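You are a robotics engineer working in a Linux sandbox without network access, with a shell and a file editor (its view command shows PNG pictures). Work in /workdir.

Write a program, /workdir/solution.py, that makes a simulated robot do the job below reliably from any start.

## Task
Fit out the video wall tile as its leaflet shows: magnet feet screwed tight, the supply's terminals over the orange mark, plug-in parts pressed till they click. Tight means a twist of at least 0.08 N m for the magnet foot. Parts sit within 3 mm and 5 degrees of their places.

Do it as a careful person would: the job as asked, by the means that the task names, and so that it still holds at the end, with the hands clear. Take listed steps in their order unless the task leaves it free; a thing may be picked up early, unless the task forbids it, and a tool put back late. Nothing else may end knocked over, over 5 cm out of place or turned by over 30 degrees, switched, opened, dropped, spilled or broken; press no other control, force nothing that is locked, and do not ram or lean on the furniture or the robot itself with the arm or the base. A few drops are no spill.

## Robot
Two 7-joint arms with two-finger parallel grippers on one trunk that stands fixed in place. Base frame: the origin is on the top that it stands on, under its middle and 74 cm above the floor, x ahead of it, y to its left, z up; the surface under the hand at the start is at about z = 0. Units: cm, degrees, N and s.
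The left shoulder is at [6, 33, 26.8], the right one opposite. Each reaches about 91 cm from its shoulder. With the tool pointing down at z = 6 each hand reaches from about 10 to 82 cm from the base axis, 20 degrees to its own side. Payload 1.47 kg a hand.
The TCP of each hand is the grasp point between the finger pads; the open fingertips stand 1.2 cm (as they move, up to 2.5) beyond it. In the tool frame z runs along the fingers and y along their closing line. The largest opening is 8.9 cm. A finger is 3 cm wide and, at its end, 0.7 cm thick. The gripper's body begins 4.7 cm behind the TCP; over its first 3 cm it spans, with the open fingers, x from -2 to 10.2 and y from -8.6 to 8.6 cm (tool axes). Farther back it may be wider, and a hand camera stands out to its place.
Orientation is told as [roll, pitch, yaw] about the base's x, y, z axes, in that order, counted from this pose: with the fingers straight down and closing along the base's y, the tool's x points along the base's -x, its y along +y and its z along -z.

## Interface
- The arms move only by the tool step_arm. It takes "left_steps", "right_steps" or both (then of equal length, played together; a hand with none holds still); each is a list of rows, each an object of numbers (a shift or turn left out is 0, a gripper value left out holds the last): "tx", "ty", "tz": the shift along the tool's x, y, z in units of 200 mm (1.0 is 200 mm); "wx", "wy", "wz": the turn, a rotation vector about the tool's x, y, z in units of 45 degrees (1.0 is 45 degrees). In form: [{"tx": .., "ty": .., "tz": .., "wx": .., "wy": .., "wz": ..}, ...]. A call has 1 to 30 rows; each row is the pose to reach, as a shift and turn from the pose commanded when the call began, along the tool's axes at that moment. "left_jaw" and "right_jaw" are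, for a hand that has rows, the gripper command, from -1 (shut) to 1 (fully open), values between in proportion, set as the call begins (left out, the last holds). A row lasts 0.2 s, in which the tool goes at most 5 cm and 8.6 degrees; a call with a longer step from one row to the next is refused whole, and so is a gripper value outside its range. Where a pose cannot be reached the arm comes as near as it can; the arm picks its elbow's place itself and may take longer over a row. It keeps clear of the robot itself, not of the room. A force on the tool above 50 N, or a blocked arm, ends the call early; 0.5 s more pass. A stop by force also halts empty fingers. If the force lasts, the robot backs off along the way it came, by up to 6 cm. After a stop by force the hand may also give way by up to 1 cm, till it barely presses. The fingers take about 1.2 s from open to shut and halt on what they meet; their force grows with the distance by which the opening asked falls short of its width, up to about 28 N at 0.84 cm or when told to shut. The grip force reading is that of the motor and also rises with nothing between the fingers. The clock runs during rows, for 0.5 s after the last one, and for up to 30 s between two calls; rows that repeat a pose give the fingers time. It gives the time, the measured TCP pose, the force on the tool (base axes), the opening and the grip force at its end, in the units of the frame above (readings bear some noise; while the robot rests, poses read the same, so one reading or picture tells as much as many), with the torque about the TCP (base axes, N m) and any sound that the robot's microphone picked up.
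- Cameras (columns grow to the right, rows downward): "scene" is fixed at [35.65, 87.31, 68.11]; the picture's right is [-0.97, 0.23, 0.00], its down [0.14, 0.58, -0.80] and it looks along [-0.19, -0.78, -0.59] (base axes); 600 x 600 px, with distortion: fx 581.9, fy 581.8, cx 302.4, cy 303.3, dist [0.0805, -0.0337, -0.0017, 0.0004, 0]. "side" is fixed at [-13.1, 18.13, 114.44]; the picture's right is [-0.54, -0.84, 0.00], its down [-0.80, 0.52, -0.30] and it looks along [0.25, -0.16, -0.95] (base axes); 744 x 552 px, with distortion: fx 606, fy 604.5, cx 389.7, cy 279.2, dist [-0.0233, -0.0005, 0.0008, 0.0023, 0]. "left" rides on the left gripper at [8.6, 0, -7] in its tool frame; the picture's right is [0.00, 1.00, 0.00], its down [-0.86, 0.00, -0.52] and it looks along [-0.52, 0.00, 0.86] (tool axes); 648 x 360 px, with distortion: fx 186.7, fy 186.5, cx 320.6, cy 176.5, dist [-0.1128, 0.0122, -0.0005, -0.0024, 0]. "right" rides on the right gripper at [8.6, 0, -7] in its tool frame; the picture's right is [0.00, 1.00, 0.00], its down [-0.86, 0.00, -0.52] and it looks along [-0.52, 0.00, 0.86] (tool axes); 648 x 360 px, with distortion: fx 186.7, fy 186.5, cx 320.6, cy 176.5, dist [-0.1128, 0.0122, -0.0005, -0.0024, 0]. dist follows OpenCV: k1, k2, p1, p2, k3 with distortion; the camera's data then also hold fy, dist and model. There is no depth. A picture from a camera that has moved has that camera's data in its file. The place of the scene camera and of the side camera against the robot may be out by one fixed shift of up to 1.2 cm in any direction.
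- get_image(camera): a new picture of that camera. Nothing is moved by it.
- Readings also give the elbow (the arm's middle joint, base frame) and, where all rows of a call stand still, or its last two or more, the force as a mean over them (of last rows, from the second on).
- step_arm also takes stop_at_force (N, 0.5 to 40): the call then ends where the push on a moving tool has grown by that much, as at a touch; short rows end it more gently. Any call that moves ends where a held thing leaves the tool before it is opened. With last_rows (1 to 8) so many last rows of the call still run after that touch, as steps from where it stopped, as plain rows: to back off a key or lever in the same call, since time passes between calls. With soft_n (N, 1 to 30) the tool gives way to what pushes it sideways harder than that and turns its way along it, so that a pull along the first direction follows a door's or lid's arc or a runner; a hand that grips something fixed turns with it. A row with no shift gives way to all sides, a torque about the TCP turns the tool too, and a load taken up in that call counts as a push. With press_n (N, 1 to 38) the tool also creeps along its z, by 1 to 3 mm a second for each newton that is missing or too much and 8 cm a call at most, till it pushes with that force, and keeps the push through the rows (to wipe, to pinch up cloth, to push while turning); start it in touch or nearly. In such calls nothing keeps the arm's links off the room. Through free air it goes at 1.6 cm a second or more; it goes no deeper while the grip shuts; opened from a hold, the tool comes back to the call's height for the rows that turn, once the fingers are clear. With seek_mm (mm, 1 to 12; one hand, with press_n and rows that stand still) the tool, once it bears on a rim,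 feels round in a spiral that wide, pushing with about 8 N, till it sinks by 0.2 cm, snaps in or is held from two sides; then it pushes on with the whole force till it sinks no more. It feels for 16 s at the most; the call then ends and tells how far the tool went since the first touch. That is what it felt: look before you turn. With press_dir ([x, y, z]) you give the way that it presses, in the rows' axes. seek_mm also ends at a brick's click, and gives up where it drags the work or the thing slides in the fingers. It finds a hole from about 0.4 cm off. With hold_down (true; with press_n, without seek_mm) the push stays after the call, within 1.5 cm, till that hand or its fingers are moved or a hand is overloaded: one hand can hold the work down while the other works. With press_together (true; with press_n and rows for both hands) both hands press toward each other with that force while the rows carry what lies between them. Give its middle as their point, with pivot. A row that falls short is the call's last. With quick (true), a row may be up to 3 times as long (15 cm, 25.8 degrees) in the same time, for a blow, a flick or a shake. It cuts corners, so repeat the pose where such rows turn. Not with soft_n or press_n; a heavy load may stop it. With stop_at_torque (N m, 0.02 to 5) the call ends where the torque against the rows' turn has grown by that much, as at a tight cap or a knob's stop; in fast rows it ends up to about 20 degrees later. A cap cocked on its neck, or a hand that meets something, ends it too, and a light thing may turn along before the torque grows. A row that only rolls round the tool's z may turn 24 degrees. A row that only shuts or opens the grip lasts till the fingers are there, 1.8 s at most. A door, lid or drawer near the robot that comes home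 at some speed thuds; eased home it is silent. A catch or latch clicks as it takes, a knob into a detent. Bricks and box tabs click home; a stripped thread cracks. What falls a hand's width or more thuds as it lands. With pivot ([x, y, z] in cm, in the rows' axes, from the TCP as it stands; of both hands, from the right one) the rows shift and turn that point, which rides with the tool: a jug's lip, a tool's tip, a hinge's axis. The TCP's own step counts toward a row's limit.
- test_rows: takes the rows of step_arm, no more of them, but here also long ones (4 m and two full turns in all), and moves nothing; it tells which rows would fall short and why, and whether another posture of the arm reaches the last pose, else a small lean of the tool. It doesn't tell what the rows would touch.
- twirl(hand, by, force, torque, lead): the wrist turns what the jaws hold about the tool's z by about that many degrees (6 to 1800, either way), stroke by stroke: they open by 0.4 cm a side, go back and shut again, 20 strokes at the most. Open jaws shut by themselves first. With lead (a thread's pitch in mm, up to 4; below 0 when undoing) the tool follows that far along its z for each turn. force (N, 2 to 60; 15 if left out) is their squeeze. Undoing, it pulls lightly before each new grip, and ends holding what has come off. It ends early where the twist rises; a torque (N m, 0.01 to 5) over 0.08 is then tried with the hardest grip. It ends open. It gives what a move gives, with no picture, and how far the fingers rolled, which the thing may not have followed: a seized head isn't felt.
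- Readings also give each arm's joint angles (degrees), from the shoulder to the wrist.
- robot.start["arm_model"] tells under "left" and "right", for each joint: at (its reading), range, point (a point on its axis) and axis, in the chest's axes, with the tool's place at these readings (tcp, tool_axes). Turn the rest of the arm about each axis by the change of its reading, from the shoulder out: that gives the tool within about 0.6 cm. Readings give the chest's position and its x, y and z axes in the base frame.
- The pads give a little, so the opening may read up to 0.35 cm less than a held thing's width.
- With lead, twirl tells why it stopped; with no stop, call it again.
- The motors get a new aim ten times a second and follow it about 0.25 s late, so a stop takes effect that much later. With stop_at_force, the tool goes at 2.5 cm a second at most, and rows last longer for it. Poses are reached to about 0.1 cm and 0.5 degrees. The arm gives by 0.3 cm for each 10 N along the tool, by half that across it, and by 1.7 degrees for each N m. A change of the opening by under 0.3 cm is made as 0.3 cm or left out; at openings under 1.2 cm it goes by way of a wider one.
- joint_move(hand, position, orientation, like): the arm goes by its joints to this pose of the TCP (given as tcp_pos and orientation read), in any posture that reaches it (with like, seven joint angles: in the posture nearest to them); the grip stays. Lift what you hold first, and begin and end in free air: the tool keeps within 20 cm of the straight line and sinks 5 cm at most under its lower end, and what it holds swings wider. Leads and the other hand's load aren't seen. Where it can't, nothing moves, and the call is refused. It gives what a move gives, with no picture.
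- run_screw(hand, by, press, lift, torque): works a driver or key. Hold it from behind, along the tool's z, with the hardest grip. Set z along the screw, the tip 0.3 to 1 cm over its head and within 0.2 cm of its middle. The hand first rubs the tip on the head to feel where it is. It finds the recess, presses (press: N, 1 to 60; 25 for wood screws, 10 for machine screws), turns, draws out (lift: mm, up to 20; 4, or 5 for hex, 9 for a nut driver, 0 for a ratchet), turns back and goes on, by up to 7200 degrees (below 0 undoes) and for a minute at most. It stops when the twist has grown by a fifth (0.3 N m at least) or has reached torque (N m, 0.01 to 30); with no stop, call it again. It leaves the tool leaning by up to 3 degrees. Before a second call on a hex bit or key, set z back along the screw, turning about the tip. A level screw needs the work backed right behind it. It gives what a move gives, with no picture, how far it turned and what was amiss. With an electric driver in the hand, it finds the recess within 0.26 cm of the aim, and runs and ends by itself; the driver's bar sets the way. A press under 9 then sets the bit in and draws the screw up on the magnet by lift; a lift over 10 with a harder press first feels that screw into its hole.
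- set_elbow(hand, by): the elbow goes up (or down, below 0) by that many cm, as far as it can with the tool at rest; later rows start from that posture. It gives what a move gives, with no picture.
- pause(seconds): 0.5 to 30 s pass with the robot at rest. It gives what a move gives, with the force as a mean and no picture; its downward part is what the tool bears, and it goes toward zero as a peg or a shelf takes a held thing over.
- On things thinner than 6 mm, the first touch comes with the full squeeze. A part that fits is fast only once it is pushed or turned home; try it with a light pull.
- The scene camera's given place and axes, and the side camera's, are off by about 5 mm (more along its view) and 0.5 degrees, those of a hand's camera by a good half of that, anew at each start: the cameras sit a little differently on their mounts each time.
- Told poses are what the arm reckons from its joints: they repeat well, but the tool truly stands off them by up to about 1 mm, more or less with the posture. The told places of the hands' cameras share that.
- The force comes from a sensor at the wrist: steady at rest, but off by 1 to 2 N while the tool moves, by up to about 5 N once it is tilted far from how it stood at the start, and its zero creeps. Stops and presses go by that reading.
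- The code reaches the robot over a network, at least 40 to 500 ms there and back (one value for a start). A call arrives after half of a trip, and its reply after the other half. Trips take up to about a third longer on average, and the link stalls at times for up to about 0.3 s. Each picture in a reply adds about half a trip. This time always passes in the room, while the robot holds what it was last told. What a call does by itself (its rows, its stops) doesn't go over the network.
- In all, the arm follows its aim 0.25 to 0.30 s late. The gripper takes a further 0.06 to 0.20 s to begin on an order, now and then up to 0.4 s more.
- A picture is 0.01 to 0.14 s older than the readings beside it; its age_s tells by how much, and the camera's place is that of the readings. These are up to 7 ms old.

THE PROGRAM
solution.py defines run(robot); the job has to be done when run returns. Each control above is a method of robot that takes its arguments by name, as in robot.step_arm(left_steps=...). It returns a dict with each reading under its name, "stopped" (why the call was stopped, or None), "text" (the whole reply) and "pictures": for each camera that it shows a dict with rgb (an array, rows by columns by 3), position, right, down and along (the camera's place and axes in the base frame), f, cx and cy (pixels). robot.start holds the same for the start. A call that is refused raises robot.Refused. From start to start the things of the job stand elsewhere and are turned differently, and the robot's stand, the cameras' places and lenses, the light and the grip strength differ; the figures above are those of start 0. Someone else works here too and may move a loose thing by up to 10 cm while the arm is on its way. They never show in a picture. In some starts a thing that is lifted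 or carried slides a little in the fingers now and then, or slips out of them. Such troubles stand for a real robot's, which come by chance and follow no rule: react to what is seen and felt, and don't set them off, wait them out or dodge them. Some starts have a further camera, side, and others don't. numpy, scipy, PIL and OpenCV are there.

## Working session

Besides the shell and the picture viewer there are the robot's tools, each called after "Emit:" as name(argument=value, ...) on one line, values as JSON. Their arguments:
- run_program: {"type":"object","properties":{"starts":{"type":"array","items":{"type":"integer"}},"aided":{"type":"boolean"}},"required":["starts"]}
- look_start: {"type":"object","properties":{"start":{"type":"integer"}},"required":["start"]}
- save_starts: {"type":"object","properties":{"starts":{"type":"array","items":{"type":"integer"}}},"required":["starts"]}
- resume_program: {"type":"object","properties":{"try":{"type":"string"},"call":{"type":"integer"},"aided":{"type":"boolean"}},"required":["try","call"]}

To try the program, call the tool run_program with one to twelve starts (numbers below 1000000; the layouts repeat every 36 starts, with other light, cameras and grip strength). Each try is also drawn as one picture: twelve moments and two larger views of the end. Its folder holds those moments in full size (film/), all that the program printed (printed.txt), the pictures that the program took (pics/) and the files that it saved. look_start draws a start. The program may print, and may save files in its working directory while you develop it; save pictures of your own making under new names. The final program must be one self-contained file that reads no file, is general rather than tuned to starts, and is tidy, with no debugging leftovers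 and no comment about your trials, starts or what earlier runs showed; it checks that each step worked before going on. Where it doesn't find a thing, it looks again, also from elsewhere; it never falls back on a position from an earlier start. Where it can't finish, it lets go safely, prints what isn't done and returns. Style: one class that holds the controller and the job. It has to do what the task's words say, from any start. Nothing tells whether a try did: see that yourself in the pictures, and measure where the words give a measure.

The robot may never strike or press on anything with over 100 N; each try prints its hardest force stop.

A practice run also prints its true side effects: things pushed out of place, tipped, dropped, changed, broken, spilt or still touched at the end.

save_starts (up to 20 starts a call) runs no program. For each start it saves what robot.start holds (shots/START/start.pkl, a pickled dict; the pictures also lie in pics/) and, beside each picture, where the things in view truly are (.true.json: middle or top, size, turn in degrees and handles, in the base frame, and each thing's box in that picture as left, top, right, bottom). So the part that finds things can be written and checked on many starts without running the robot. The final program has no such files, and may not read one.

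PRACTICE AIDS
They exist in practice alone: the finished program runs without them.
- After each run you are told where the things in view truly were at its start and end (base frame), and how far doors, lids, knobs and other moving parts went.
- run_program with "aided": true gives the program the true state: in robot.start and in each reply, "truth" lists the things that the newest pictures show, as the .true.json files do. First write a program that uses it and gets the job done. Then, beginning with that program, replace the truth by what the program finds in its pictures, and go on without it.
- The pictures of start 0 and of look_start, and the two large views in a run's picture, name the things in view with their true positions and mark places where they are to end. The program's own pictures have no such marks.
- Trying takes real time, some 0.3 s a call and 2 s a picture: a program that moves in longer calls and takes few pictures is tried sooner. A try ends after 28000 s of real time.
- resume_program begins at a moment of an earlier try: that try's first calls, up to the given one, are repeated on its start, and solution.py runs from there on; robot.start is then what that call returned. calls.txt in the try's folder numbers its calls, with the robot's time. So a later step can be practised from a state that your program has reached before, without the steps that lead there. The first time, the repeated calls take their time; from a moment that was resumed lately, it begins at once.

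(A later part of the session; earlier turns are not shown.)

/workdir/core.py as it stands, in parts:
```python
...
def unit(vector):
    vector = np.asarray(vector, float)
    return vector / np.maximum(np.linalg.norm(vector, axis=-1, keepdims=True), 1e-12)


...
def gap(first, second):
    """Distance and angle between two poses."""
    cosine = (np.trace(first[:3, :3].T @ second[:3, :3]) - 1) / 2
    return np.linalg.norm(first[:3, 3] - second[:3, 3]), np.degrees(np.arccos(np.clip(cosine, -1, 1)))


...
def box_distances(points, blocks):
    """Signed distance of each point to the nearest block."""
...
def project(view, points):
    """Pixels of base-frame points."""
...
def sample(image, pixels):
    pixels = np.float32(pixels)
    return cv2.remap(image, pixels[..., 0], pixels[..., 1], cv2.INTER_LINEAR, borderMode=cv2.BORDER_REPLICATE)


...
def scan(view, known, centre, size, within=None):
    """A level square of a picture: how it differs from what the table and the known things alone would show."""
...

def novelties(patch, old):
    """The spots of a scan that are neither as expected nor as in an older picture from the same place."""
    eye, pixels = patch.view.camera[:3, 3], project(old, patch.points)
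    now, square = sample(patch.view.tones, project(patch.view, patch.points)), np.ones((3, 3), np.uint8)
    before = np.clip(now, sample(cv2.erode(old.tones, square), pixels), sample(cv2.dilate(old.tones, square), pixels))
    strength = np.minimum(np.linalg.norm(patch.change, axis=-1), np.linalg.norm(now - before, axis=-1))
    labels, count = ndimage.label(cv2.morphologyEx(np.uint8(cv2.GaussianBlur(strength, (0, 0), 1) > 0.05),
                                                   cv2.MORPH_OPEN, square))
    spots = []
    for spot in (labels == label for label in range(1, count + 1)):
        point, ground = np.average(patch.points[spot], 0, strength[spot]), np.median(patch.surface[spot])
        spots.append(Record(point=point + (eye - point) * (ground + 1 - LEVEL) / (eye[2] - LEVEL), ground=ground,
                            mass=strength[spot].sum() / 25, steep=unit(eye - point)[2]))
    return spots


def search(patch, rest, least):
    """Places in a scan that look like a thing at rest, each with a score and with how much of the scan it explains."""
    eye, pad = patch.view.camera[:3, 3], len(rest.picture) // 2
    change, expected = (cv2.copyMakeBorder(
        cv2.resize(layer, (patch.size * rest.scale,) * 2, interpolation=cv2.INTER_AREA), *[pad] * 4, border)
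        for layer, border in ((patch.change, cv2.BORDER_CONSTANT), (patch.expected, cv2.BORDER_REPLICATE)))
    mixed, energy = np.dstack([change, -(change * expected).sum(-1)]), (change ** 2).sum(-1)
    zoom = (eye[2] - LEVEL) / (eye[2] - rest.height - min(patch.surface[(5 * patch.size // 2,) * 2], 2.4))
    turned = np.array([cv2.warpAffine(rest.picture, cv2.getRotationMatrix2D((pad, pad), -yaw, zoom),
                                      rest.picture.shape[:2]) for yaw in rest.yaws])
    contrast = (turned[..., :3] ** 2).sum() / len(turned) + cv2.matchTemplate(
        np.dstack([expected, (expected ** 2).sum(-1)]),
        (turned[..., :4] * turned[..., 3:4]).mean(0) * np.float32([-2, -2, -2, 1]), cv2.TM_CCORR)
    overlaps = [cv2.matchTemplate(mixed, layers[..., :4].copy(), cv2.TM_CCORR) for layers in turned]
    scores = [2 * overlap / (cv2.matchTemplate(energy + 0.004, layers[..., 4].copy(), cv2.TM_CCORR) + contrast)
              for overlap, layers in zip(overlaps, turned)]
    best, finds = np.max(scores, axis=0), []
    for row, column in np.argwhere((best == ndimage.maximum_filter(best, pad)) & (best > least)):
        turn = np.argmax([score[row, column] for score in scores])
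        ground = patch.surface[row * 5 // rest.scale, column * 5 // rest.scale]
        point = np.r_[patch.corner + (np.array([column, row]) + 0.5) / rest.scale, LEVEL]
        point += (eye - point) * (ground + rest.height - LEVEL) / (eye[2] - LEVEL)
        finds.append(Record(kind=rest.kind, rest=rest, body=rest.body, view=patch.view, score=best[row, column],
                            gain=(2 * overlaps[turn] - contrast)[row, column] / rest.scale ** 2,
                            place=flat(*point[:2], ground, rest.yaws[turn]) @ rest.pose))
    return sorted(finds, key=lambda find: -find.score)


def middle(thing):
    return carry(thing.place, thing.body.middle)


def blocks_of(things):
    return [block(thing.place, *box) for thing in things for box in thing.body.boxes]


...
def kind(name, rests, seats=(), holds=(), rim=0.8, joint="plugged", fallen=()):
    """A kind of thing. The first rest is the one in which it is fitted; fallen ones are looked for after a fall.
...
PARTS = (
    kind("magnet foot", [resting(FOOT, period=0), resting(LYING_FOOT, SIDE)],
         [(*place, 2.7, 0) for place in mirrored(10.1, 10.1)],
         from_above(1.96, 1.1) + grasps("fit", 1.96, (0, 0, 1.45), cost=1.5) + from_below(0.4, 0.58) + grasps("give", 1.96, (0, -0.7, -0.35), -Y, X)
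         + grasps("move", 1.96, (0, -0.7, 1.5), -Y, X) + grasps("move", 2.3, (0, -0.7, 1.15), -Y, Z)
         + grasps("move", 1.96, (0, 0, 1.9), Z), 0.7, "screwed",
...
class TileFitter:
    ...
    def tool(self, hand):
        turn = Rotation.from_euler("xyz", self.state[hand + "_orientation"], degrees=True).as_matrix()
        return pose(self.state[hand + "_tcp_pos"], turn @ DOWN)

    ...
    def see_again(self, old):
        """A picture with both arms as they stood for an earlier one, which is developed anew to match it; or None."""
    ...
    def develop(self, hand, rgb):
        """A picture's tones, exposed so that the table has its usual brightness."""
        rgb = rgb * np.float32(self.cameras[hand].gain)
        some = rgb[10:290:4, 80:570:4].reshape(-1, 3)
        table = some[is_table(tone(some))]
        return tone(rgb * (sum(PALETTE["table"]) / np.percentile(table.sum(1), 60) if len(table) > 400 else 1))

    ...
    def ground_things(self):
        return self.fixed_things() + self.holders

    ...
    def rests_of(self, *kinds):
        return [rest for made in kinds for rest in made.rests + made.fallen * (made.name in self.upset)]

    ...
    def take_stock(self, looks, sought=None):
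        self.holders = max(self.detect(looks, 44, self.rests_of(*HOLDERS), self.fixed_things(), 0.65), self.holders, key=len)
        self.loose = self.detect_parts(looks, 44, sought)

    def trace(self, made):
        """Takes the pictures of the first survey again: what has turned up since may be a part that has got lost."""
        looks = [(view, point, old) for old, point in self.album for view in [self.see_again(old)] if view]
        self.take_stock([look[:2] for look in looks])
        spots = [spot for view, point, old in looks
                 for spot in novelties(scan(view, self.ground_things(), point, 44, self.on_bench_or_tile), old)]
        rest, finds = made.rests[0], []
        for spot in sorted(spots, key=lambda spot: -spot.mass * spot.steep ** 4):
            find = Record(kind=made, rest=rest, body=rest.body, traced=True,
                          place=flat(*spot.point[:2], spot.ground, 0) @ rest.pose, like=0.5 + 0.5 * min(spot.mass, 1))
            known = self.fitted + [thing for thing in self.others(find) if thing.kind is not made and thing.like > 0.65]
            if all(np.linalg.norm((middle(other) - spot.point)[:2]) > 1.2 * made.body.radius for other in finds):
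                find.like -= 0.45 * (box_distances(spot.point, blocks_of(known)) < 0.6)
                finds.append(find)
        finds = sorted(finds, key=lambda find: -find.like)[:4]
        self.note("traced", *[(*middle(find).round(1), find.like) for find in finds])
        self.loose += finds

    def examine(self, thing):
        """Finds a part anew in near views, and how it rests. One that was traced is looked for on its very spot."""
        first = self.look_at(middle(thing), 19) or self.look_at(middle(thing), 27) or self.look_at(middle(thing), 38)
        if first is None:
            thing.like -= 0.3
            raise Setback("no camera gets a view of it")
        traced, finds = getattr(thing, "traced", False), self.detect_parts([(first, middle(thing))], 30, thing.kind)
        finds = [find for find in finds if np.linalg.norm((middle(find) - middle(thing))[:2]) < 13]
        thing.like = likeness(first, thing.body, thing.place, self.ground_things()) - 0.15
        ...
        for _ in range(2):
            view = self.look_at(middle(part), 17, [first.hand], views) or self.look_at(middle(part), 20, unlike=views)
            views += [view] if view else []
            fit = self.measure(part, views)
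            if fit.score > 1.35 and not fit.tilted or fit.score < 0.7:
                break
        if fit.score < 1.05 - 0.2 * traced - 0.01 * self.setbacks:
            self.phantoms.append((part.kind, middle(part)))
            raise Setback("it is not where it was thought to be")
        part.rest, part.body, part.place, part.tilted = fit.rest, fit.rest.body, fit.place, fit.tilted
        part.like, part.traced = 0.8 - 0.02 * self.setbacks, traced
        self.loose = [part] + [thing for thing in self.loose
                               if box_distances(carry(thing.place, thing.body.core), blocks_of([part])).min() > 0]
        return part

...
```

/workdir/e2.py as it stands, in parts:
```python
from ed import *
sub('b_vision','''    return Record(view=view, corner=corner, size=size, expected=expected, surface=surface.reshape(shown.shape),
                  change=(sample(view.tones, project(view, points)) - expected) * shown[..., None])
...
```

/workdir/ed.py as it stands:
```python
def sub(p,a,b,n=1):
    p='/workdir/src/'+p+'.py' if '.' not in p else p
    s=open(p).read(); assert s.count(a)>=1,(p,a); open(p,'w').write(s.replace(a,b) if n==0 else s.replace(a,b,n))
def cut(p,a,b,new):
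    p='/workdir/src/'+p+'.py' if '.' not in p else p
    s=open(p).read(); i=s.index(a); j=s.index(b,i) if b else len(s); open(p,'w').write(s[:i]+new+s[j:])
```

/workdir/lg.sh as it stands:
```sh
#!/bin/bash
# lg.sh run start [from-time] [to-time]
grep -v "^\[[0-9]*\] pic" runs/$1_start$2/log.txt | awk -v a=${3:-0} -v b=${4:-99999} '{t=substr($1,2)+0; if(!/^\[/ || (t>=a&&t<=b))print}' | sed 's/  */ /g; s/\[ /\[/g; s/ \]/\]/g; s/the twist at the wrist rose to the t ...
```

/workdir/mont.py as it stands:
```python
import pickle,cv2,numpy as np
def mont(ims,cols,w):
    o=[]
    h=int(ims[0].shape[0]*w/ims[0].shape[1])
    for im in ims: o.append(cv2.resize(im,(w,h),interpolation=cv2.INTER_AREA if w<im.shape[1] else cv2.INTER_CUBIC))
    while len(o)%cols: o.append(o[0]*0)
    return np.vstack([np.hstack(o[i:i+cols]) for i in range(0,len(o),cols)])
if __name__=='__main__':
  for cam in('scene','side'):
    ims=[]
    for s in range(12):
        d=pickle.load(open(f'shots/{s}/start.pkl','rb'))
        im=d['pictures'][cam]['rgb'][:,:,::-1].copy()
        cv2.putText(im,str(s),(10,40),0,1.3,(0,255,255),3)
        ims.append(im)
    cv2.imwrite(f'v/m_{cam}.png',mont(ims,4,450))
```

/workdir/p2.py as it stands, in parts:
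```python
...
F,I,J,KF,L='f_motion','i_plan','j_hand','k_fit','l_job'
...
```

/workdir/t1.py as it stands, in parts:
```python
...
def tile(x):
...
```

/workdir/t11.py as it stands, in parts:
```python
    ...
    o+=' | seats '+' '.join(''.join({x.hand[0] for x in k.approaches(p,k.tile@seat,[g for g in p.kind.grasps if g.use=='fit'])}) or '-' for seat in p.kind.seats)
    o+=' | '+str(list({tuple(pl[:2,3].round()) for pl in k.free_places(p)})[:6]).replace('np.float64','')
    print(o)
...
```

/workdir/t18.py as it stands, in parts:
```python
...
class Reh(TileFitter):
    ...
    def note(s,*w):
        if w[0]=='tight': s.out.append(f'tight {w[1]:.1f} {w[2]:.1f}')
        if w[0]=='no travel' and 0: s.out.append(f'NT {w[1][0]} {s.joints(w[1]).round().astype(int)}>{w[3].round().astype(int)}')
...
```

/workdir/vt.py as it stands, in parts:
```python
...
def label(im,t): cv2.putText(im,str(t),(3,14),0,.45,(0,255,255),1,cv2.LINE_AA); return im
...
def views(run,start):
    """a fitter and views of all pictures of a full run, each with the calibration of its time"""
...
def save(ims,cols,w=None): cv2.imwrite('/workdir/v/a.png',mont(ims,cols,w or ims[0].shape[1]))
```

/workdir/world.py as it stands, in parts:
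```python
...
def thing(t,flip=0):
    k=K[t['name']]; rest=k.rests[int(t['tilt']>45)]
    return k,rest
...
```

Emit:
run_program(starts=[40,48,51,80], aided=true)

```text
start 40: the program ran to its end; ended at 1788 s after 808 calls; force stops 0; side effects: none; picture: runs/042_start40/film.png
truly, at the start (base frame, cm): power supply middle [26.2, -33.6, 1.5], turned -89.0 degrees; hub cover middle [35.6, -34.0, 1.5], turned -76.0 degrees; magnet foot middle [31.4, 7.9, 1.2], turned 159.0 degrees; magnet foot middle [3.2, 9.0, 1.2], turned 174.0 degrees; magnet foot middle [10.5, -13.6, 1.2], turned -19.0 degrees; magnet foot middle [26.4, 31.7, 1.2], turned 58.0 degrees; locating pin middle [13.0, 11.6, 0.7], turned -108.0 degrees; locating pin middle [15.8, 6.9, 0.7], turned 38.0 degrees; side lock middle [41.3, 9.2, 0.8], turned 71.0 degrees; side lock middle [31.7, 28.3, 0.8], turned -2.0 degrees; power inlet middle [7.8, -21.3, 1.4], turned 69.0 degrees; power outlet middle [5.1, -15.9, 1.4], turned -10.0 degrees; carrying handle middle [40.6, 31.5, 0.7], turned 23.0 degrees; hub board middle [13.8, -48.7, 0.9], turned 105.0 degrees; receiving card middle [33.5, -53.2, 0.8], turned -86.0 degrees; tile leaflet middle [56.7, -10.4, 13.3], turned -89.0 degrees
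truly, at the end (base frame, cm): power supply middle [26.2, -33.6, 1.5], turned -89.0 degrees; hub cover middle [35.6, -34.0, 1.5], turned -76.0 degrees; magnet foot middle [32.2, 6.6, 1.0], turned -93.0 degrees; magnet foot middle [6.3, -14.0, 1.0], turned 89.0 degrees; magnet foot middle [6.4, -17.5, 1.0], turned 29.0 degrees; magnet foot middle [41.6, 1.1, 4.2], turned -6.0 degrees; locating pin middle [13.0, 11.6, 0.7], turned -108.0 degrees; locating pin middle [13.3, 9.6, 0.7], turned -45.0 degrees; side lock middle [41.3, 9.2, 0.8], turned 71.0 degrees; side lock middle [31.7, 28.3, 0.8], turned -2.0 degrees; power inlet middle [7.8, -21.3, 1.4], turned 69.0 degrees; power outlet middle [11.8, -8.0, 1.4], turned -11.0 degrees; carrying handle middle [40.6, 31.5, 0.7], turned 23.0 degrees; hub board middle [13.8, -48.7, 0.9], turned 105.0 degrees; receiving card middle [33.5, -53.2, 0.8], turned -86.0 degrees; narrow led module middle [23.9, 55.0, 6.4], turned -90.0 degrees

start 48: the program ran to its end; ended at 1956 s after 956 calls; force stops 0; side effects: none; picture: runs/042_start48/film.png
truly, at the start (base frame, cm): power supply middle [12.5, -16.9, 1.5], turned -111.0 degrees; hub cover middle [45.1, -27.0, 1.5], turned -102.0 degrees; magnet foot middle [38.2, 42.1, 1.2], turned 168.0 degrees; magnet foot middle [21.4, 35.1, 1.0], turned -90.0 degrees; magnet foot middle [20.1, 12.1, 1.2], turned 179.0 degrees; magnet foot middle [19.4, 33.2, 1.2], turned 101.0 degrees; locating pin middle [19.1, 16.3, 0.7], turned 68.0 degrees; locating pin middle [20.2, 3.2, 0.7], turned -165.0 degrees; side lock middle [13.4, 17.5, 0.8], turned 61.0 degrees; side lock middle [35.4, 16.6, 0.8], turned 107.0 degrees; power inlet middle [61.7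, -36.4, 1.4], turned -20.0 degrees; power outlet middle [36.3, -48.9, 1.4], turned 102.0 degrees; carrying handle middle [46.9, 30.8, 2.6], turned -84.0 degrees; hub board middle [27.4, -22.4, 0.9], turned -79.0 degrees; receiving card middle [56.9, -26.4, 0.8], turned 126.0 degrees; tile leaflet middle [62.1, 2.6, 13.3], turned -89.0 degrees
truly, at the end (base frame, cm): power supply middle [12.5, -16.9, 1.5], turned -111.0 degrees; hub cover middle [45.1, -27.0, 1.5], turned -102.0 degrees; magnet foot middle [38.2, 42.1, 1.2], turned 168.0 degrees; magnet foot middle [46.6, -9.1, 4.2], turned 30.0 degrees; magnet foot middle [26.4, 11.0, 4.2], turned 129.0 degrees; magnet foot middle [46.6, 11.1, 4.2], turned 94.0 degrees; locating pin middle [19.1, 16.3, 0.7], turned 68.0 degrees; locating pin middle [20.2, 3.2, 0.7], turned -165.0 degrees; side lock middle [13.4, 17.5, 0.8], turned 61.0 degrees; side lock middle [35.4, 16.6, 0.8], turned 106.0 degrees; power inlet middle [61.7, -36.4, 1.4], turned -20.0 degrees; power outlet middle [36.3, -48.9, 1.4], turned 102.0 degrees; carrying handle middle [46.9, 30.9, 2.6], turned -84.0 degrees; hub board middle [27.4, -22.4, 0.9], turned -79.0 degrees; receiving card middle [56.9, -26.4, 0.8], turned 126.0 degrees; narrow led module middle [34.3, 65.0, 6.4], turned -90.0 degrees

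start 51: the program ran to its end; ended at 2039 s after 811 calls; force stops 0; side effects: none; picture: runs/042_start51/film.png
truly, at the start (base frame, cm): power supply middle [57.3, -42.5, 1.5], turned -10.0 degrees; hub cover middle [11.0, -49.2, 1.5], turned -33.0 degrees; magnet foot middle [10.7, 2.7, 1.2], turned -38.0 degrees; magnet foot middle [32.5, 26.7, 1.2], turned -129.0 degrees; magnet foot middle [8.9, 10.7, 1.2], turned -163.0 degrees; magnet foot middle [22.0, 28.7, 1.2], turned 176.0 degrees; locating pin middle [33.4, 2.9, 0.7], turned -180.0 degrees; locating pin middle [44.3, 3.6, 0.7], turned 95.0 degrees; side lock middle [12.2, 19.8, 0.8], turned 71.0 degrees; side lock middle [38.7, 27.6, 0.8], turned -9.0 degrees; power inlet middle [13.5, -22.7, 1.4], turned -80.0 degrees; power outlet middle [33.5, -47.2, 1.4], turned 137.0 degrees; carrying handle middle [42.1, 13.0, 2.6], turned -90.0 degrees; hub board middle [32.4, -33.6, 0.9], turned -39.0 degrees; receiving card middle [45.3, -57.8, 0.8], turned 29.0 degrees; tile leaflet middle [57.4, -14.0, 13.3], turned -90.0 degrees
truly, at the end (base frame, cm): power supply middle [57.3, -42.5, 1.5], turned -10.0 degrees; hub cover middle [11.0, -49.2, 1.5], turned -33.0 degrees; magnet foot middle [41.6, -24.1, 4.2], turned -140.0 degrees; magnet foot middle [35.6, 9.8, 2.0], turned 90.0 degrees; magnet foot middle [21.4, -24.2, 4.2], turned -150.0 degrees; locating pin middle [33.1, 5.3, 0.7], turned -100.0 degrees; locating pin middle [43.7, 3.5, 0.7], turned -175.0 degrees; side lock middle [12.2, 19.8, 0.8], turned 71.0 degrees; side lock middle [38.7, 27.6, 0.8], turned -9.0 degrees; power inlet middle [13.5, -22.7, 1.4], turned -80.0 degrees; power outlet middle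 [33.5, -47.2, 1.4], turned 137.0 degrees; carrying handle middle [42.1, 13.0, 2.6], turned -90.0 degrees; hub board middle [32.4, -33.6, 0.9], turned -39.0 degrees; receiving card middle [45.3, -57.8, 0.8], turned 29.0 degrees; narrow led module middle [23.9, 50.0, 6.4], turned -90.0 degrees; narrow led module middle [29.3, 50.0, 6.4], turned -90.0 degrees

start 80: the program ran to its end; ended at 2229 s after 1001 calls; force stops 0; side effects: none; picture: runs/042_start80/film.png
truly, at the start (base frame, cm): power supply middle [28.3, -62.1, 1.5], turned -17.0 degrees; hub cover middle [36.2, -40.4, 1.5], turned -88.0 degrees; magnet foot middle [16.4, -12.0, 1.2], turned -12.0 degrees; magnet foot middle [57.8, 8.4, 1.2], turned 137.0 degrees; magnet foot middle [37.5, 3.1, 1.2], turned -24.0 degrees; magnet foot middle [27.4, 1.8, 1.2], turned 77.0 degrees; locating pin middle [25.6, 26.3, 0.7], turned 119.0 degrees; locating pin middle [19.6, 2.5, 0.7], turned -65.0 degrees; side lock middle [15.8, 20.9, 0.8], turned -109.0 degrees; side lock middle [47.1, 2.9, 0.8], turned -174.0 degrees; power inlet middle [18.7, -45.3, 1.4], turned 93.0 degrees; power outlet middle [30.1, -34.9, 1.4], turned 4.0 degrees; carrying handle middle [42.7, 27.2, 0.7], turned -3.0 degrees; hub board middle [46.4, -37.0, 0.9], turned 71.0 degrees; receiving card middle [44.3, -54.8, 0.8], turned -40.0 degrees; lock holder middle [43.5, 13.0, 0.7], turned -90.0 degrees
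truly, at the end (base frame, cm): power supply middle [28.3, -62.1, 1.5], turned -17.0 degrees; hub cover middle [36.2, -40.4, 1.5], turned -88.0 degrees; magnet foot middle [26.4, -3.9, 4.2], turned 101.0 degrees; magnet foot middle [26.4, -24.1, 4.2], turned 8.0 degrees; magnet foot middle [46.6, -3.9, 4.3], turned 16.0 degrees; magnet foot middle [36.8, -6.6, 3.4], turned -2.0 degrees; locating pin middle [25.6, 26.3, 0.7], turned 119.0 degrees; locating pin middle [19.6, 2.5, 0.7], turned -65.0 degrees; side lock middle [15.8, 20.9, 0.8], turned -109.0 degrees; side lock middle [47.1, 2.9, 0.8], turned -174.0 degrees; power inlet middle [18.7, -45.3, 1.4], turned 93.0 degrees; power outlet middle [30.1, -34.9, 1.4], turned 4.0 degrees; carrying handle middle [42.7, 27.2, 0.7], turned -3.0 degrees; hub board middle [46.4, -37.0, 0.9], turned 71.0 degrees; receiving card middle [44.3, -54.8, 0.8], turned -40.0 degrees; narrow led module middle [28.9, 50.0, 6.4], turned -90.0 degrees
solution.py:957: UserWarning: Gimbal lock detected. Setting third angle to zero since it is not possible to uniquely determine all angles.
  if path and all(self.hop(hand, self.joints(hand), node, goal if node is path[-1] else None) for node in path):
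```

```bash
cd /workdir; for s in 40 48; do echo == $s; ./lg.sh 042 $s | grep "DROP\|traced\|measured\|GAVE\|SUNK\|fitted\|foot: \|shove\|LOST" | grep -v "dropped\|searched again" | sed 's/np.float64//g; s/magnet foot//; s/it is not where it was thought to be/NT/; s/^\[[0-9]*\] *: //; s/measured \([0-9]\) \(\[[^]]*\]\) \[\([0-9.]*\)[^]]*\]/m\1\2\3/; s/TILTED /T/; s/\(\.[0-9]\)[0-9]\([] ]\)/\1\2/g; s/  */ /g' | cut -c1-130 | tr '\n' '|' | sed 's/|\(\[[0-9]*\] DROP\)/\n\1/g' | cut -c1-900; echo; done
```

```text
== 40
[94] m0[10.3 -13.5 1.1]1.3 0.0
[141] DROP foot [17.1 -6.7 7.8] tilt 1 -> ([6.8, -16.6, 1.0], 90) |[213] traced [12.8 -12.6 1.2 0.6] [6.2 -16.6 1.2 0.5] [10.1 -12.6 1.2 0.5] [3. -17.2 1.2 0.1]|[257] m0[3.2 8.9 1.1]1.7 0.0
[304] DROP foot [18.6 6. 7.5] tilt 9 -> ([17.2, 5.6, 1.0], 90) |[370] traced [3.7 8.8 1.2 0.9] [12.8 -12.6 1.2 0.6] [10.2 -12.6 1.2 0.5] [16.2 6.6 1.2 0.5]|[411] m3[3.7 8.5 0.9]0.0 42.0|[411] foot: NT|[480] traced [16.1 6.6 1.2 1.] [7. -16.8 1.2 1.] [3.8 8.7 1.2 0.9] [12.8 -12.6 1.2 0.6]|[520] m2[16.3 6.4 1.1]0.6 180.0|[520] foot: NT|[539] m1[6.7 -16.6 0.9]1.2 90.0|[547] m1[6.8 -16.5 0.9]1.1 90.0|[562] m0[4.6 -16.0 1.4]1.6 0.0|[614] foot: the fingers had no room to take it|[632] m3[3.9 8.7 0.9]0.0 42.0|[632] foot: NT|[647] m0[26.4 31.6 1.1]1.7 0.0|[733] foot fitted|[750] m1[7.1 -16.4 0.9]0.9 90.0|[758] m2[7.4 -16.8 1.1]0.9 180.0|[758] foot: NT|[774] m3[13. -12.6 0.9]0.0 42.0|[774] foot: NT|[791] m0[31.2 7.9 1.1]1.7 0.0
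[821] DROP foot [24.3 3.5 8.] tilt 0 -> ([23.9, 7.9, -1.5], 1) |[821] SUNK foot|[821] foot: no camera gets a view of it|[821] foot: no camera gets a view of it|[838] m3[7.7 -21.6 2.2]0.9 42.0|[850] m3[7.6 -21.6 2.1]0.8 42.0|[850] foot: NT|[864] m3[38.0 43.2 0.9]1. 42.0|[872] m3[38.0 43.2 0.9]0.9 42.0|[872] foot: NT|[943] traced [11.3 -21.4 1.2 1.] [6.7 -16.2 1.2 1.] [17.1 7.4 1.2 1.] [3.8 8.7 1.2 0.9]|[987] m1[11.5 -21.3 0.9]1.0 90.0|[998] m1[11.6 -21.3 0.9]1.2 90.0|[1078] m1[6.3 -14.0 0.9]1.3 90.0|[1087] m1[6.3 -13.9 0.9]1.2 90.0|[1103] foot: the fingers did not get hold of it|[1118] m1[16.9 8.3 0.9]0.1 90.0|[1118] foot: NT|[1136] m3[3.6 8.5 0.9]0.0 42.0|[1136] foot: NT|[1136] foot: no camera gets a view of it|[1152] m0[17.8 10.3 -0.0]1.1 T27.49|[1158] m0[17.8 10.3 0.]0.8 T28.71|[1158] foot: NT|[1206] GAVEUP foot|[1206] foot: no camera gets a view of it|[1250] m1[21.2 -19.4 2.8]1.1 90.0
[1682] DROP foot [34. 13.1 8.1] tilt 35 -> ([32.2, 6.6, 1.0], 90) |[1750] traced [6.6 -16.5 1.2 1.] [32.5 6.7 1.2 1.] [3.8 8.7 1.2 0.9] [16.4 7.4 1.2 0.6]|[1750] GAVEUP foot|

== 48
[90] m0[19.3 33.1 1.1]1.7 0.0|[97] foot: there is no free way for the arm|[108] m1[21.3 35.1 0.9]1.4 90.0
[143] DROP foot [35.2 37. 5.3] tilt 115 -> ([33.1, 37.0, 1.2], 180) |[204] traced [33.3 37.4 1.2 1.] [21.3 35.2 1.2 0.8] [26.5 -7.9 4.6 0.5] [28.6 -17. 1.2 0.0]|[246] m2[33.0 37.0 1.0]1.5 180.0
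[288] DROP foot [36.5 17.2 7.3] tilt 145 -> ([34.5, 27.0, 1.0], 90) |[350] traced [34.8 27.7 1.2 1.] [21.3 35.2 1.2 0.8] [29.6 -21.8 1.2 0.0]|[435] traced [34.8 27.6 1.2 1.] [21.3 35.1 1.2 0.8]|[476] m1[34.5 26.9 0.9]1.5 90.0|[528] m1[16.4 -3.9 0.9]1.4 90.0|[561] foot: the fingers did not get hold of it|[586] m0[19.3 33.1 1.1]1.7 0.0|[697] foot fitted|[724] m1[21.1 35.4 0.9]0.0 90.0|[724] foot: NT|[742] m1[15.9 -4.3 0.9]1.4 90.0
[789] DROP foot [23.7 -8.7 8.7] tilt 83 -> ([20.2, -9.1, 1.0], 90) |[851] traced [20.7 -8.9 1.2 1.] [45.6 10.9 6.1 0.5] [22.7 34.8 1.2 0.5] [30. -25.2 1.2 0.1]|[892] m1[20.2 -9.0 0.9]1.4 90.0
[972] DROP foot [46.6 -9. 7.3] tilt 0 -> ([46.6, -9.1, 4.3], 0) TILE|[1021] traced [47.2 -9.3 4. 0.6] [22.6 35. 1.2 0.5] [45.6 10.9 6. 0.5] [48. 10.9 3.5 0.0]|[1107] traced [46.8 -9. 4.5 0.7] [45.6 10.9 6. 0.5] [22.6 34.7 1.2 0.5]|[1150] m0[46.6 -9.0 4.2]1.3 0.0|[1222] foot fitted|[1236] m0[20.0 12.0 1.1]1.7 0.0
[1271] DROP foot [21.6 6.8 7.7] tilt 0 -> ([21.7, 6.9, 1.2], 0) |[1322] traced [21.9 7.1 1.2 1.] [45.8 -8.3 6.1 0.6] [22.6 34.8 1.2 0.5] [45.6 10.9 5.9 0.5]|[1363] m0[21.6 6.8 1.1]1.5 0.0
[1392] DROP foot [26.4 11.3 7.3] tilt 0 -> ([26.5, 11.1, 4.3], 0) TILE|[1446] traced [26.7 11.3 4.6 0.8] [45.8 -8.2 6.1 0.6] [45.6 10.9 5.9 0.5] [22.6 34.8 1.2 0.5]|[1487] m0[26.4 11.1 4.3]1.4 0.0|[1539] foot fitted|[1554] m1[23.6 13.6 0.2]0.6 90.0|[1554] foot: NT|[1568] m1[23.2 8.5 2.3]0.7 90.0|[1574] m1[23.2 8.5 2.3]0.7 90.0|[1574] foot: NT|[1590] m0[45.4 -8.8 4.1]0.6 T54.11|[1590] foot: NT|[1606] m1[23.3 1.5 2.5]0.7 90.0|[1613] m1[23.2 1.5 2.5]0.6 T96.47|[1613] foot: NT|[1630] m0[28.4 -12.0 1.1]0.6 0.0|[1630] foot: NT|[1692] traced [25.9 10.9 6.1 0.7] [45.6 11. 5.9 0.5] [22.6 34.8 1.2 0.5] [28.9 12.8 3.6 0.5]|[1732] m0[26.4 11.1 4.1]1.4 0.0|[1754] foot: it is caught|[1766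] m0[26.3 11.0 4.2]1.4 0.4|[1766] shove right [-8. 0. 0.] -10.66|[1789] foot: the fingers had no room to take it|[1801] m0[26.3 11.0 4.1]1.4 0.4|[1801] shove right [-8. 0. 0.] -10.52|[1821] foot: the fingers had no ro
```

```bash
cd /workdir; export OMP_NUM_THREADS=1 OPENBLAS_NUM_THREADS=1; cat > t41.py <<'EOF'
"""same-pose differences"""
from vt import *
def pairs(run,start):
    k,V=views(run,start); A=[v for v in V if v.tag=='<listcomp>' or v.tag=='survey'][:10]; out=[]; last=-9
    for i,v in enumerate(V):
        if v.tag=='see_again':
            o=min(A,key=lambda a:np.abs(a.joints-v.joints).max()+99*(a.hand!=v.hand))
            h=v.hand; k.cameras[h].gain=v.p['gain']
            old=Record(**{**vars(o),'camera':o.tool@v.p['mount'],'tones':k.develop(h,cv2.GaussianBlur(np.float32(o.p['rgb']),(0,0),.5))})
            c=v.camera; ray=c[:3,:3]@unit((0,-.36,1)); pt=c[:3,3]+30*ray
            if i-last>1: out.append([])
            last=i; out[-1].append((v,old,pt))
    return k,V,out
if __name__=='__main__':
    k,V,P=pairs(sys.argv[1],int(sys.argv[2])); print([len(p) for p in P],[p[0][0].rd['time'] for p in P]); ims=[]
    for n,pt in eval(sys.argv[3]):
        pt=np.array(pt); G=sorted(P[n],key=lambda e:-unit(e[0].camera[:3,3]-pt)[2])[:2]
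        for v,o,c in G:
            k.fitted,k.holders=v.fitted,v.holders
            p=scan(v,k.ground_things(),pt,24,k.on_bench_or_tile); px=project(v,p.points); po=project(o,p.points)
            sq=np.ones((3,3),np.uint8); now=sample(v.tones,px); bef=np.clip(now,sample(cv2.erode(o.tones,sq),po),sample(cv2.dilate(o.tones,sq),po))
            g=lambda a:cv2.cvtColor(np.uint8((np.linalg.norm(a,axis=-1)*800).clip(0,255)),cv2.COLOR_GRAY2BGR)
            ims+=[cv2.resize(x,(200,200),interpolation=cv2.INTER_LINEAR) for x in (sample(o.rgb,po)[...,::-1],sample(v.rgb,px)[...,::-1],g(now-bef),g(p.change))]
    save(ims,8)
EOF
python3 t41.py 042 40 "[(0,(6.8,-16.6,1)),(1,(17.2,5.6,1)),(1,(3.7,8.8,1)),(3,(24,0,1))]"
```

```text
[10, 10, 10, 10, 10, 10] [157.3, 317.2, 425.2, 888.9, 1330.0, 1695.7]
```

View /workdir/v/a.png

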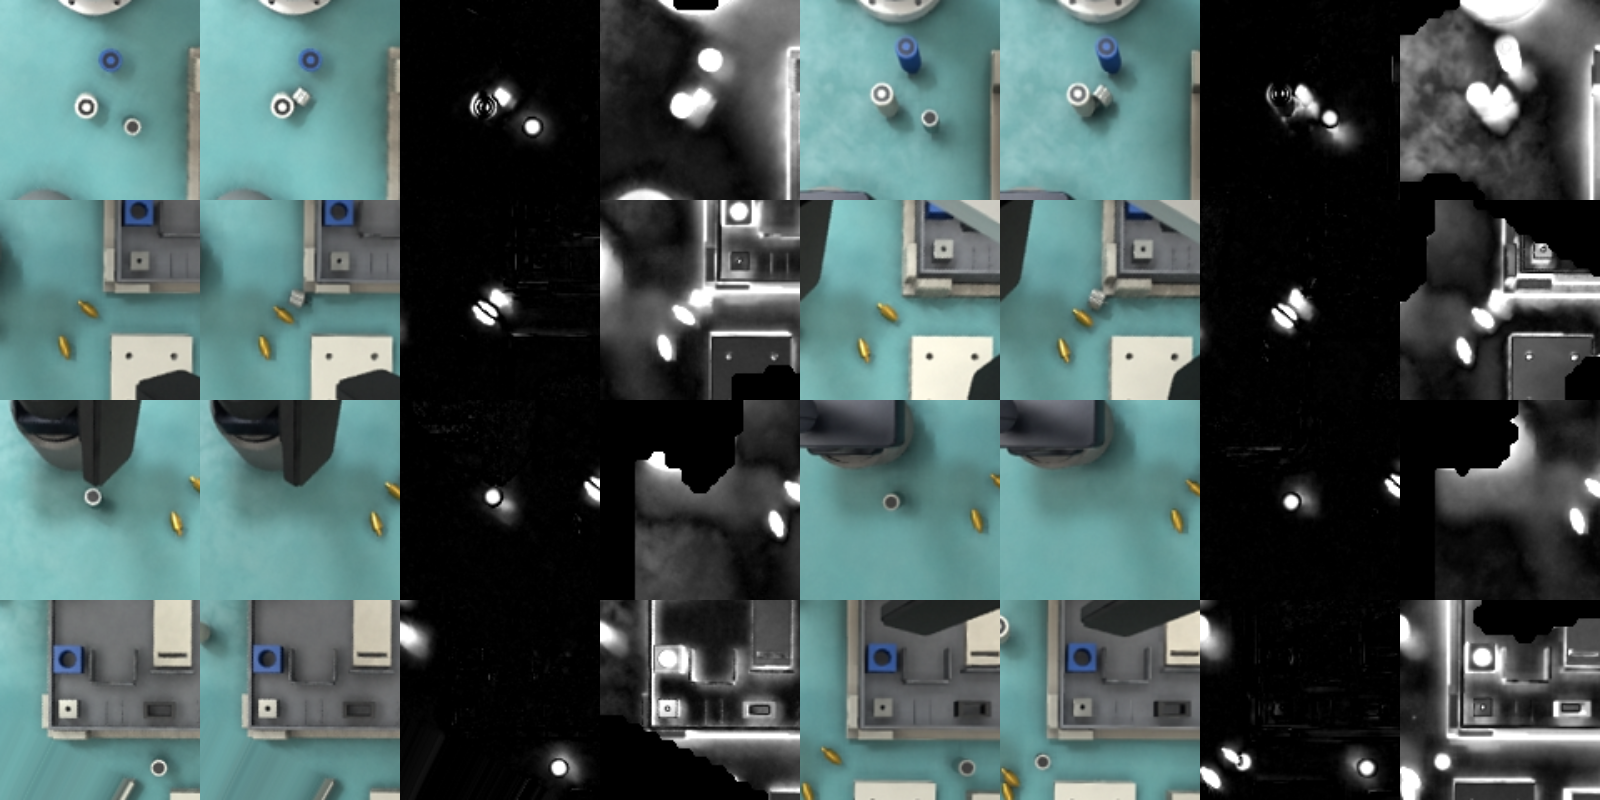

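```bash
cd /workdir; export OMP_NUM_THREADS=1 OPENBLAS_NUM_THREADS=1; cat > e3.py <<'EOF'
from ed import *
cut('b_vision','def novelties','def search','''def since(old, patch):
    """A scan in which only that counts which has turned up since an older picture from the same place."""
    pixels, square = project(old, patch.points), np.ones((3, 3), np.uint8)
    now, before = sample(patch.view.tones, project(patch.view, patch.points)), sample(old.tones, pixels)
    fresh = now - np.clip(now, sample(cv2.erode(old.tones, square), pixels), sample(cv2.dilate(old.tones, square), pixels))
    fresh, strange, was_strange = (cv2.GaussianBlur(np.linalg.norm(difference * (1, 1, 0.5), axis=-1), (0, 0), 1.2)
                                   for difference in (fresh, patch.change, before - patch.expected))
    counts = ((fresh > 0.012) & (strange > 0.6 * was_strange))[..., None]
    expected = np.where(was_strange[..., None] < 0.15, before, patch.expected)
    return Record(**{**vars(patch), "expected": expected, "change": (now - expected) * counts})


''')
cut('h_find','    def trace','    def examine','''    def trace(self, made):
        """Takes the pictures of the first survey again: what has turned up since may be a part that has got lost."""
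        looks = [(view, point, old) for old, point in self.album for view in [self.see_again(old)] if view]
        self.take_stock([look[:2] for look in looks])
        known = self.ground_things() + [thing for thing in self.loose if thing.kind is not made and thing.like > 0.7]
        finds, traced = [], []
        for view, point, old in looks:
            patch = since(old, scan(view, known, point, 44, self.on_bench_or_tile))
            finds += [find for rest in self.rests_of(made) for find in search(patch, rest, 0.15)]
        for find in finds:
            find.like, find.traced = find.score * (1 + unit(find.view.camera[:3, 3] - middle(find))[2]), True
        for find in sorted(finds, key=lambda find: -find.like):
            if box_distances(middle(find), blocks_of(traced)) > 1.5 and box_distances(middle(find), blocks_of(self.fitted)) > 0:
                traced.append(find)
        self.note("traced", *[(*middle(find).round(1), find.like) for find in traced[:4]])
        self.loose = traced[:3] + [thing for thing in self.loose
                                   if thing.kind is not made or box_distances(middle(thing), blocks_of(traced[:3])) > 1]

''')
EOF
python3 e3.py; cat > t42.py <<'EOF'
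"""replays trace on recorded pictures"""
from t41 import *
from multiprocessing import Pool
def one(a):
    run,s=a; k,V,P=pairs(run,s); out=[]
    for G in P:
        v=G[-1][0]; k.fitted,k.holders=[Record(**vars(f),seat=min(f.kind.seats,key=lambda q:gap(k.tile@q,f.place)[0])) for f in v.fitted if f.place[2,3]>-1],v.holders
        made=next(m for m in PARTS if len([f for f in v.fitted if f.kind is m])<len(m.seats)); k.upset=[made.name]; k.phantoms=[]
        M={id(o):v for v,o,c in G}; k.album=[(o,c) for v,o,c in G]; k.see_again=lambda o:M[id(o)]; k.note=lambda *a:None
        t0=time.time(); k.trace(made); T={}
        for v,o,c in G:
            for t in v.truth or []:
                if t['name']==made.name: T[tuple(t['centre'])]=t
        C=np.array(list(T)); L=sorted([f for f in k.loose if f.kind is made],key=lambda f:-f.like)
        hit=lambda f:np.linalg.norm(C-middle(f),axis=1).min()
        miss=[c for c in C if c[2]>0 and min([np.linalg.norm(c-middle(f)) for f in L+k.fitted]+[9])>1.2]
        out.append(f"{s} {v.rd['time']:.0f} {made.name[-5:]} {time.time()-t0:.0f}s "+' '.join(f"{'T'*hasattr(f,'traced')}{f.like:.2f}"+(f"/{hit(f):.1f}" if hit(f)<1.5 else f"X{middle(f).round().astype(int)}".replace(' ',',')) for f in L[:6])+(f' MISS {np.array(miss).round(1).tolist()}' if miss else ''))
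    return '\n'.join(out)
if __name__=='__main__':
    with Pool(2) as Q:
        for r in Q.imap(one,[(sys.argv[1],int(s)) for s in sys.argv[2:]]): print(r,flush=True)
EOF
sed -i "s/^    return k,V$/    return k,V/" vt.py; time python3 t42.py 042 40 48 51 80 | cut -c1-190
```

```text
Still running in the background as job /tmp/bash_jobs.1000/12e6fb836170 (pid 10536).
```

```bash
cat /tmp/bash_jobs.1000/12e6fb836170/stdout /tmp/bash_jobs.1000/12e6fb836170/stderr | tail; free -m; ps aux | grep t42 | head -4
```

```text
               total        used        free      shared  buff/cache   available
Mem:            3984        2196        1784          13         242        1787
Swap:              0           0           0
agent    10605  0.0  0.0   4320  2692 ?        S    11:36   0:00 grep t42
```

```bash
cat /tmp/bash_jobs.1000/12e6fb836170/stdout /tmp/bash_jobs.1000/12e6fb836170/stderr | sed 's/ foot//; s/,,/,/g; s/\[,/[/g' | cut -c1-150
```

```text
40 213  37s T1.64/0.3 T1.01X[7,-14,,2] 0.93/0.3 0.82/0.2 T0.72X[36,-52,,3] 0.65X[48,-31,,1]
40 370  38s T1.64/0.1 T1.51/0.5 T1.06X[40,6,2] 0.93/0.3 0.76/1.1 0.65X[-1,-32,,1]
40 480  37s T1.63/0.2 T1.55/0.6 0.89/0.3 T0.81X[6,-14,,2] 0.75X[-1,-32,,1] 0.65/0.6
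40 943  39s T1.73X[17,7,1] T1.71/0.5 T1.47/0.2 0.64X[9,-28,,1] 0.61X[38,43,1] 0.61X[48,-30,,1]
40 1382  40s T1.79X[17,11,1] T1.69/0.5 T1.63/0.5 0.64X[8,-28,,1] 0.61X[48,-30,,1] 0.61X[47,10,1]
40 1750  36s T1.70/0.9 T1.62/0.5 T1.60/0.3 0.65X[8,-28,,1] 0.60X[48,-29,,1] 0.60X[12,31,1]
48 204  37s T1.73/0.6 T0.85X[27,53,1] T0.78X[31,46,1] 0.65/0.7 0.64X[10,36,1] 0.63X[23,14,1]
48 435  76s T1.57/0.8 T1.06X[42,17,1] T1.04X[23,-12,,2] 0.67X[8,-28,,1] 0.63/0.6 0.63X[10,36,1]
48 851  38s T1.46/0.2 T0.84X[46,11,6] T0.80X[40,16,1] 0.77/0.1 0.63X[10,36,1] 0.62X[23,14,1]
48 1107  74s T1.57/0.3 T1.00X[39,16,1] T0.90X[46,11,6] 0.64X[10,36,1] 0.63X[23,14,1] 0.61X[12,-32,,1]
48 1322  37s T1.50/0.2 T1.14X[46,-8,6] T0.98/1.4 0.64X[10,36,1] 0.62X[23,14,3] 0.62X[12,-32,,1]
48 1446  36s T1.50/0.3 T1.10X[46,-8,5] T0.93X[46,11,6] 0.76/0.1 0.64X[54,-18,,1] 0.63X[23,14,3]
48 1692  38s T1.15/1.3 T1.04X[28,11,6] T1.02/1.4 0.77/0.1 0.63X[10,36,1] 0.63X[23,14,2]
51 254  39s T1.36X[11,-48,,4] T1.32X[13,-49,,4] T1.32/0.6 0.91/0.2 0.67/0.6 0.63X[18,-1,2]
51 570  78s T1.50/0.2 T1.36/0.6 T0.87X[53,-31,,1] 0.69/0.6 0.68X[48,6,1] 0.68X[44,19,1]
51 1098  40s T1.63/0.3 T1.23X[38,7,1] T1.21X[24,30,1] 0.65X[18,-1,2] 0.63X[48,-33,,1] 0.62X[48,6,1] MISS [[35.6, 9.8, 2.0]]
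51 1276  41s T1.71/0.3 T1.23X[38,7,1] T1.18X[35,11,1] 0.68X[44,19,1] 0.63X[48,-33,,1] 0.62X[18,-1,2] MISS [[35.6, 9.8, 2.0]]
51 1742  42s T1.18X[38,7,1] T1.15X[35,12,1] T1.13X[24,30,1] 0.65X[18,-1,2] 0.62X[44,7,1] 0.61X[36,16,1] MISS [[35.6, 9.8, 2.0]]
80 213  36s T1.51/1.4 0.84/0.1 0.84/0.1 0.82/0.3 T0.74X[38,33,1] 0.63X[3,-38,,1] MISS [[20.4, -7.8, 0.9]]
80 362  39s T1.58/0.1 T1.05X[5,1,1] 0.84/0.1 0.82/0.3 0.75/0.1 0.64X[11,-32,,1]
80 641  40s T1.12X[4,1,1] T0.98X[28,-5,6] T0.84X[37,34,1] 0.82/0.2 0.64/1.2 0.63X[23,-1,2]
80 792  39s T1.32X[46,-6,4] T1.21/1.0 0.85/0.1 T0.84X[25,-3,5] 0.71/0.9 0.65X[11,-32,,1]
80 930  38s T1.26X[46,-6,5] T1.01/1.1 T0.91X[28,-4,5] 0.84/0.1 0.60/0.9 0.59X[7,27,1]
80 1248  39s T1.29X[47,-6,5] T1.24/1.1 T1.21X[27,-23,,6] 0.65X[11,-32,,1] 0.62X[3,-38,,1] 0.59X[7,27,1] MISS [[39.2, -4.9, 3.4]]
80 1411  38s T1.32X[46,-6,5] T1.21X[27,-23,,6] T1.07/1.0 0.64X[11,-32,,1] 0.61X[3,-38,,1] 0.61X[23,-1,2] MISS [[39.3, -5.2, 3.4]]
80 1688  39s T1.28X[46,-6,5] T1.26/1.0 T1.18X[27,-23,,6] 0.62X[23,-1,2] 0.61X[3,-38,,1] 0.60X[11,-31,,1] MISS [[36.1, -6.5, 3.4]]
80 1988  39s T1.27X[46,-6,5] T1.19X[27,-23,,6] T1.19/1.1 0.61X[3,-38,,1] 0.58X[23,-1,2] 0.58X[8,28,1] MISS [[35.9, -6.5, 3.4]]

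real	11m35.343s
user	18m46.349s
sys	0m22.526s
```

```bash
cd /workdir; export OMP_NUM_THREADS=1 OPENBLAS_NUM_THREADS=1; cat > t43.py <<'EOF'
from t41 import *
ims=[]
for s,L in eval(sys.argv[2]):
    k,V,P=pairs(sys.argv[1],s)
    for t,pt,n in L:
        pt=np.array(pt); G=sorted(min(P,key=lambda G:abs(G[-1][0].rd['time']-t)),key=lambda e:-unit(e[0].camera[:3,3]-pt)[2])[:n]
        for v,o,c in G:
            k.fitted,k.holders=v.fitted,v.holders
            p=scan(v,k.ground_things(),pt,16,k.on_bench_or_tile); q=since(o,p); px=project(v,p.points); po=project(o,p.points)
            g=lambda a:cv2.cvtColor(np.uint8((np.linalg.norm(a,axis=-1)*800).clip(0,255)),cv2.COLOR_GRAY2BGR)
            ims+=[cv2.resize(x,(170,170),interpolation=cv2.INTER_LINEAR) for x in (sample(o.rgb,po)[...,::-1],sample(v.rgb,px)[...,::-1],g(q.change))]
    del V,P
save(ims,9)
EOF
python3 t43.py 042 "[(51,[(254,(11,-48,3),3),(1098,(35.6,9.8,2),3),(1098,(24,30,1),1)]),(80,[(213,(20.4,-7.8,1),2),(1248,(39.2,-4.9,3.4),3),(1248,(46,-5,5),3)])]"
```

```text
(no output)
```

View /workdir/v/a.png

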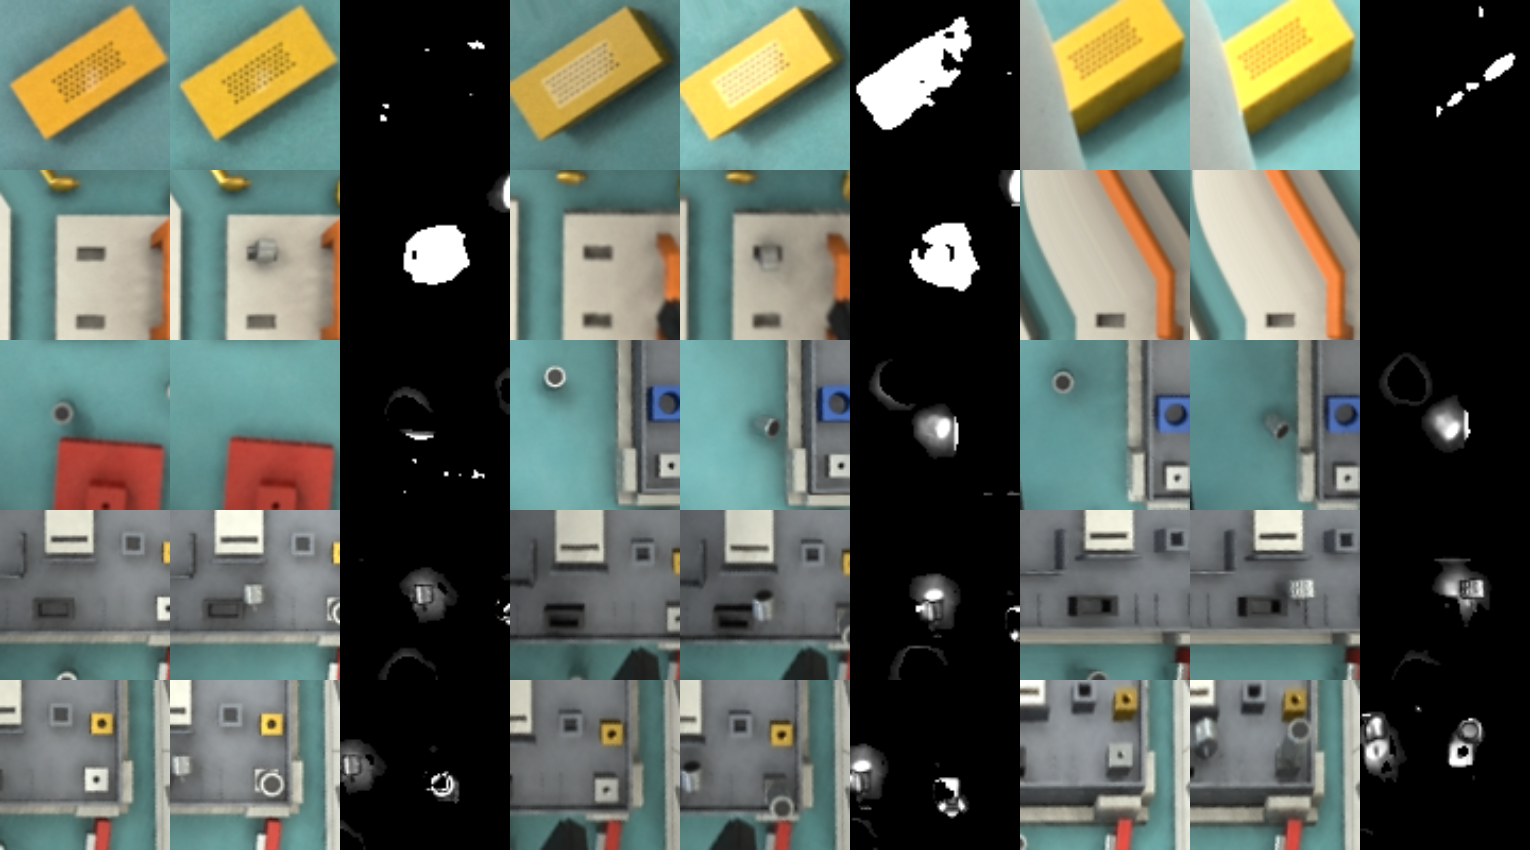

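```bash
cd /workdir; export OMP_NUM_THREADS=1 OPENBLAS_NUM_THREADS=1; cat > t44.py <<'EOF'
from vt import *
k,V=views('042',51)
print([ (i,v.tag,len(v.holders)) for i,v in enumerate(V[:16])])
print([(h.kind.name,h.place[:2,3]) for h in V[14].holders])
T={t['name']+str(t['centre']):t for v in V[:12] for t in v.truth}
print([(t['name'],t['centre'],t.get('size')) for t in T.values() if t['name'] not in [m.name for m in PARTS]])
save([label(np.ascontiguousarray(v.rgb[...,::-1]),i) for i,v in enumerate(V[:14]) if i in(4,5,6,7)],2,648)
EOF
python3 t44.py
```

```text
[(0, 'find_tile', 0), (1, 'find_tile', 0), (2, 'survey', 0), (3, 'survey', 0), (4, 'survey', 0), (5, 'survey', 0), (6, 'survey', 0), (7, 'survey', 0), (8, 'survey', 0), (9, 'survey', 0), (10, 'survey', 0), (11, 'survey', 0), (12, 'examine', 1), (13, 'examine', 1), (14, 'take', 1), (15, 'drop', 0)]
[('magnet holder', array([23.76, 13.01]))]
[('tile leaflet', [57.4, -14.0, 13.3], [42.0, 19.3, 26.5]), ('video wall tile', [31.5, -14.0, 2.2], [25.0, 25.0, 2.8]), ('knurled knob', [38.0, 38.0, 0.9], [2.8, 2.8, 1.7]), ('pillar cap', [26.0, 37.0, 1.3], [9.9, 9.9, 2.6]), ('magnet holder', [23.5, 13.0, 0.7], [16.0, 9.6, 1.3]), ('narrow led module', [40.1, 50.0, 6.4], [6.7, 1.3, 12.0])]
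```

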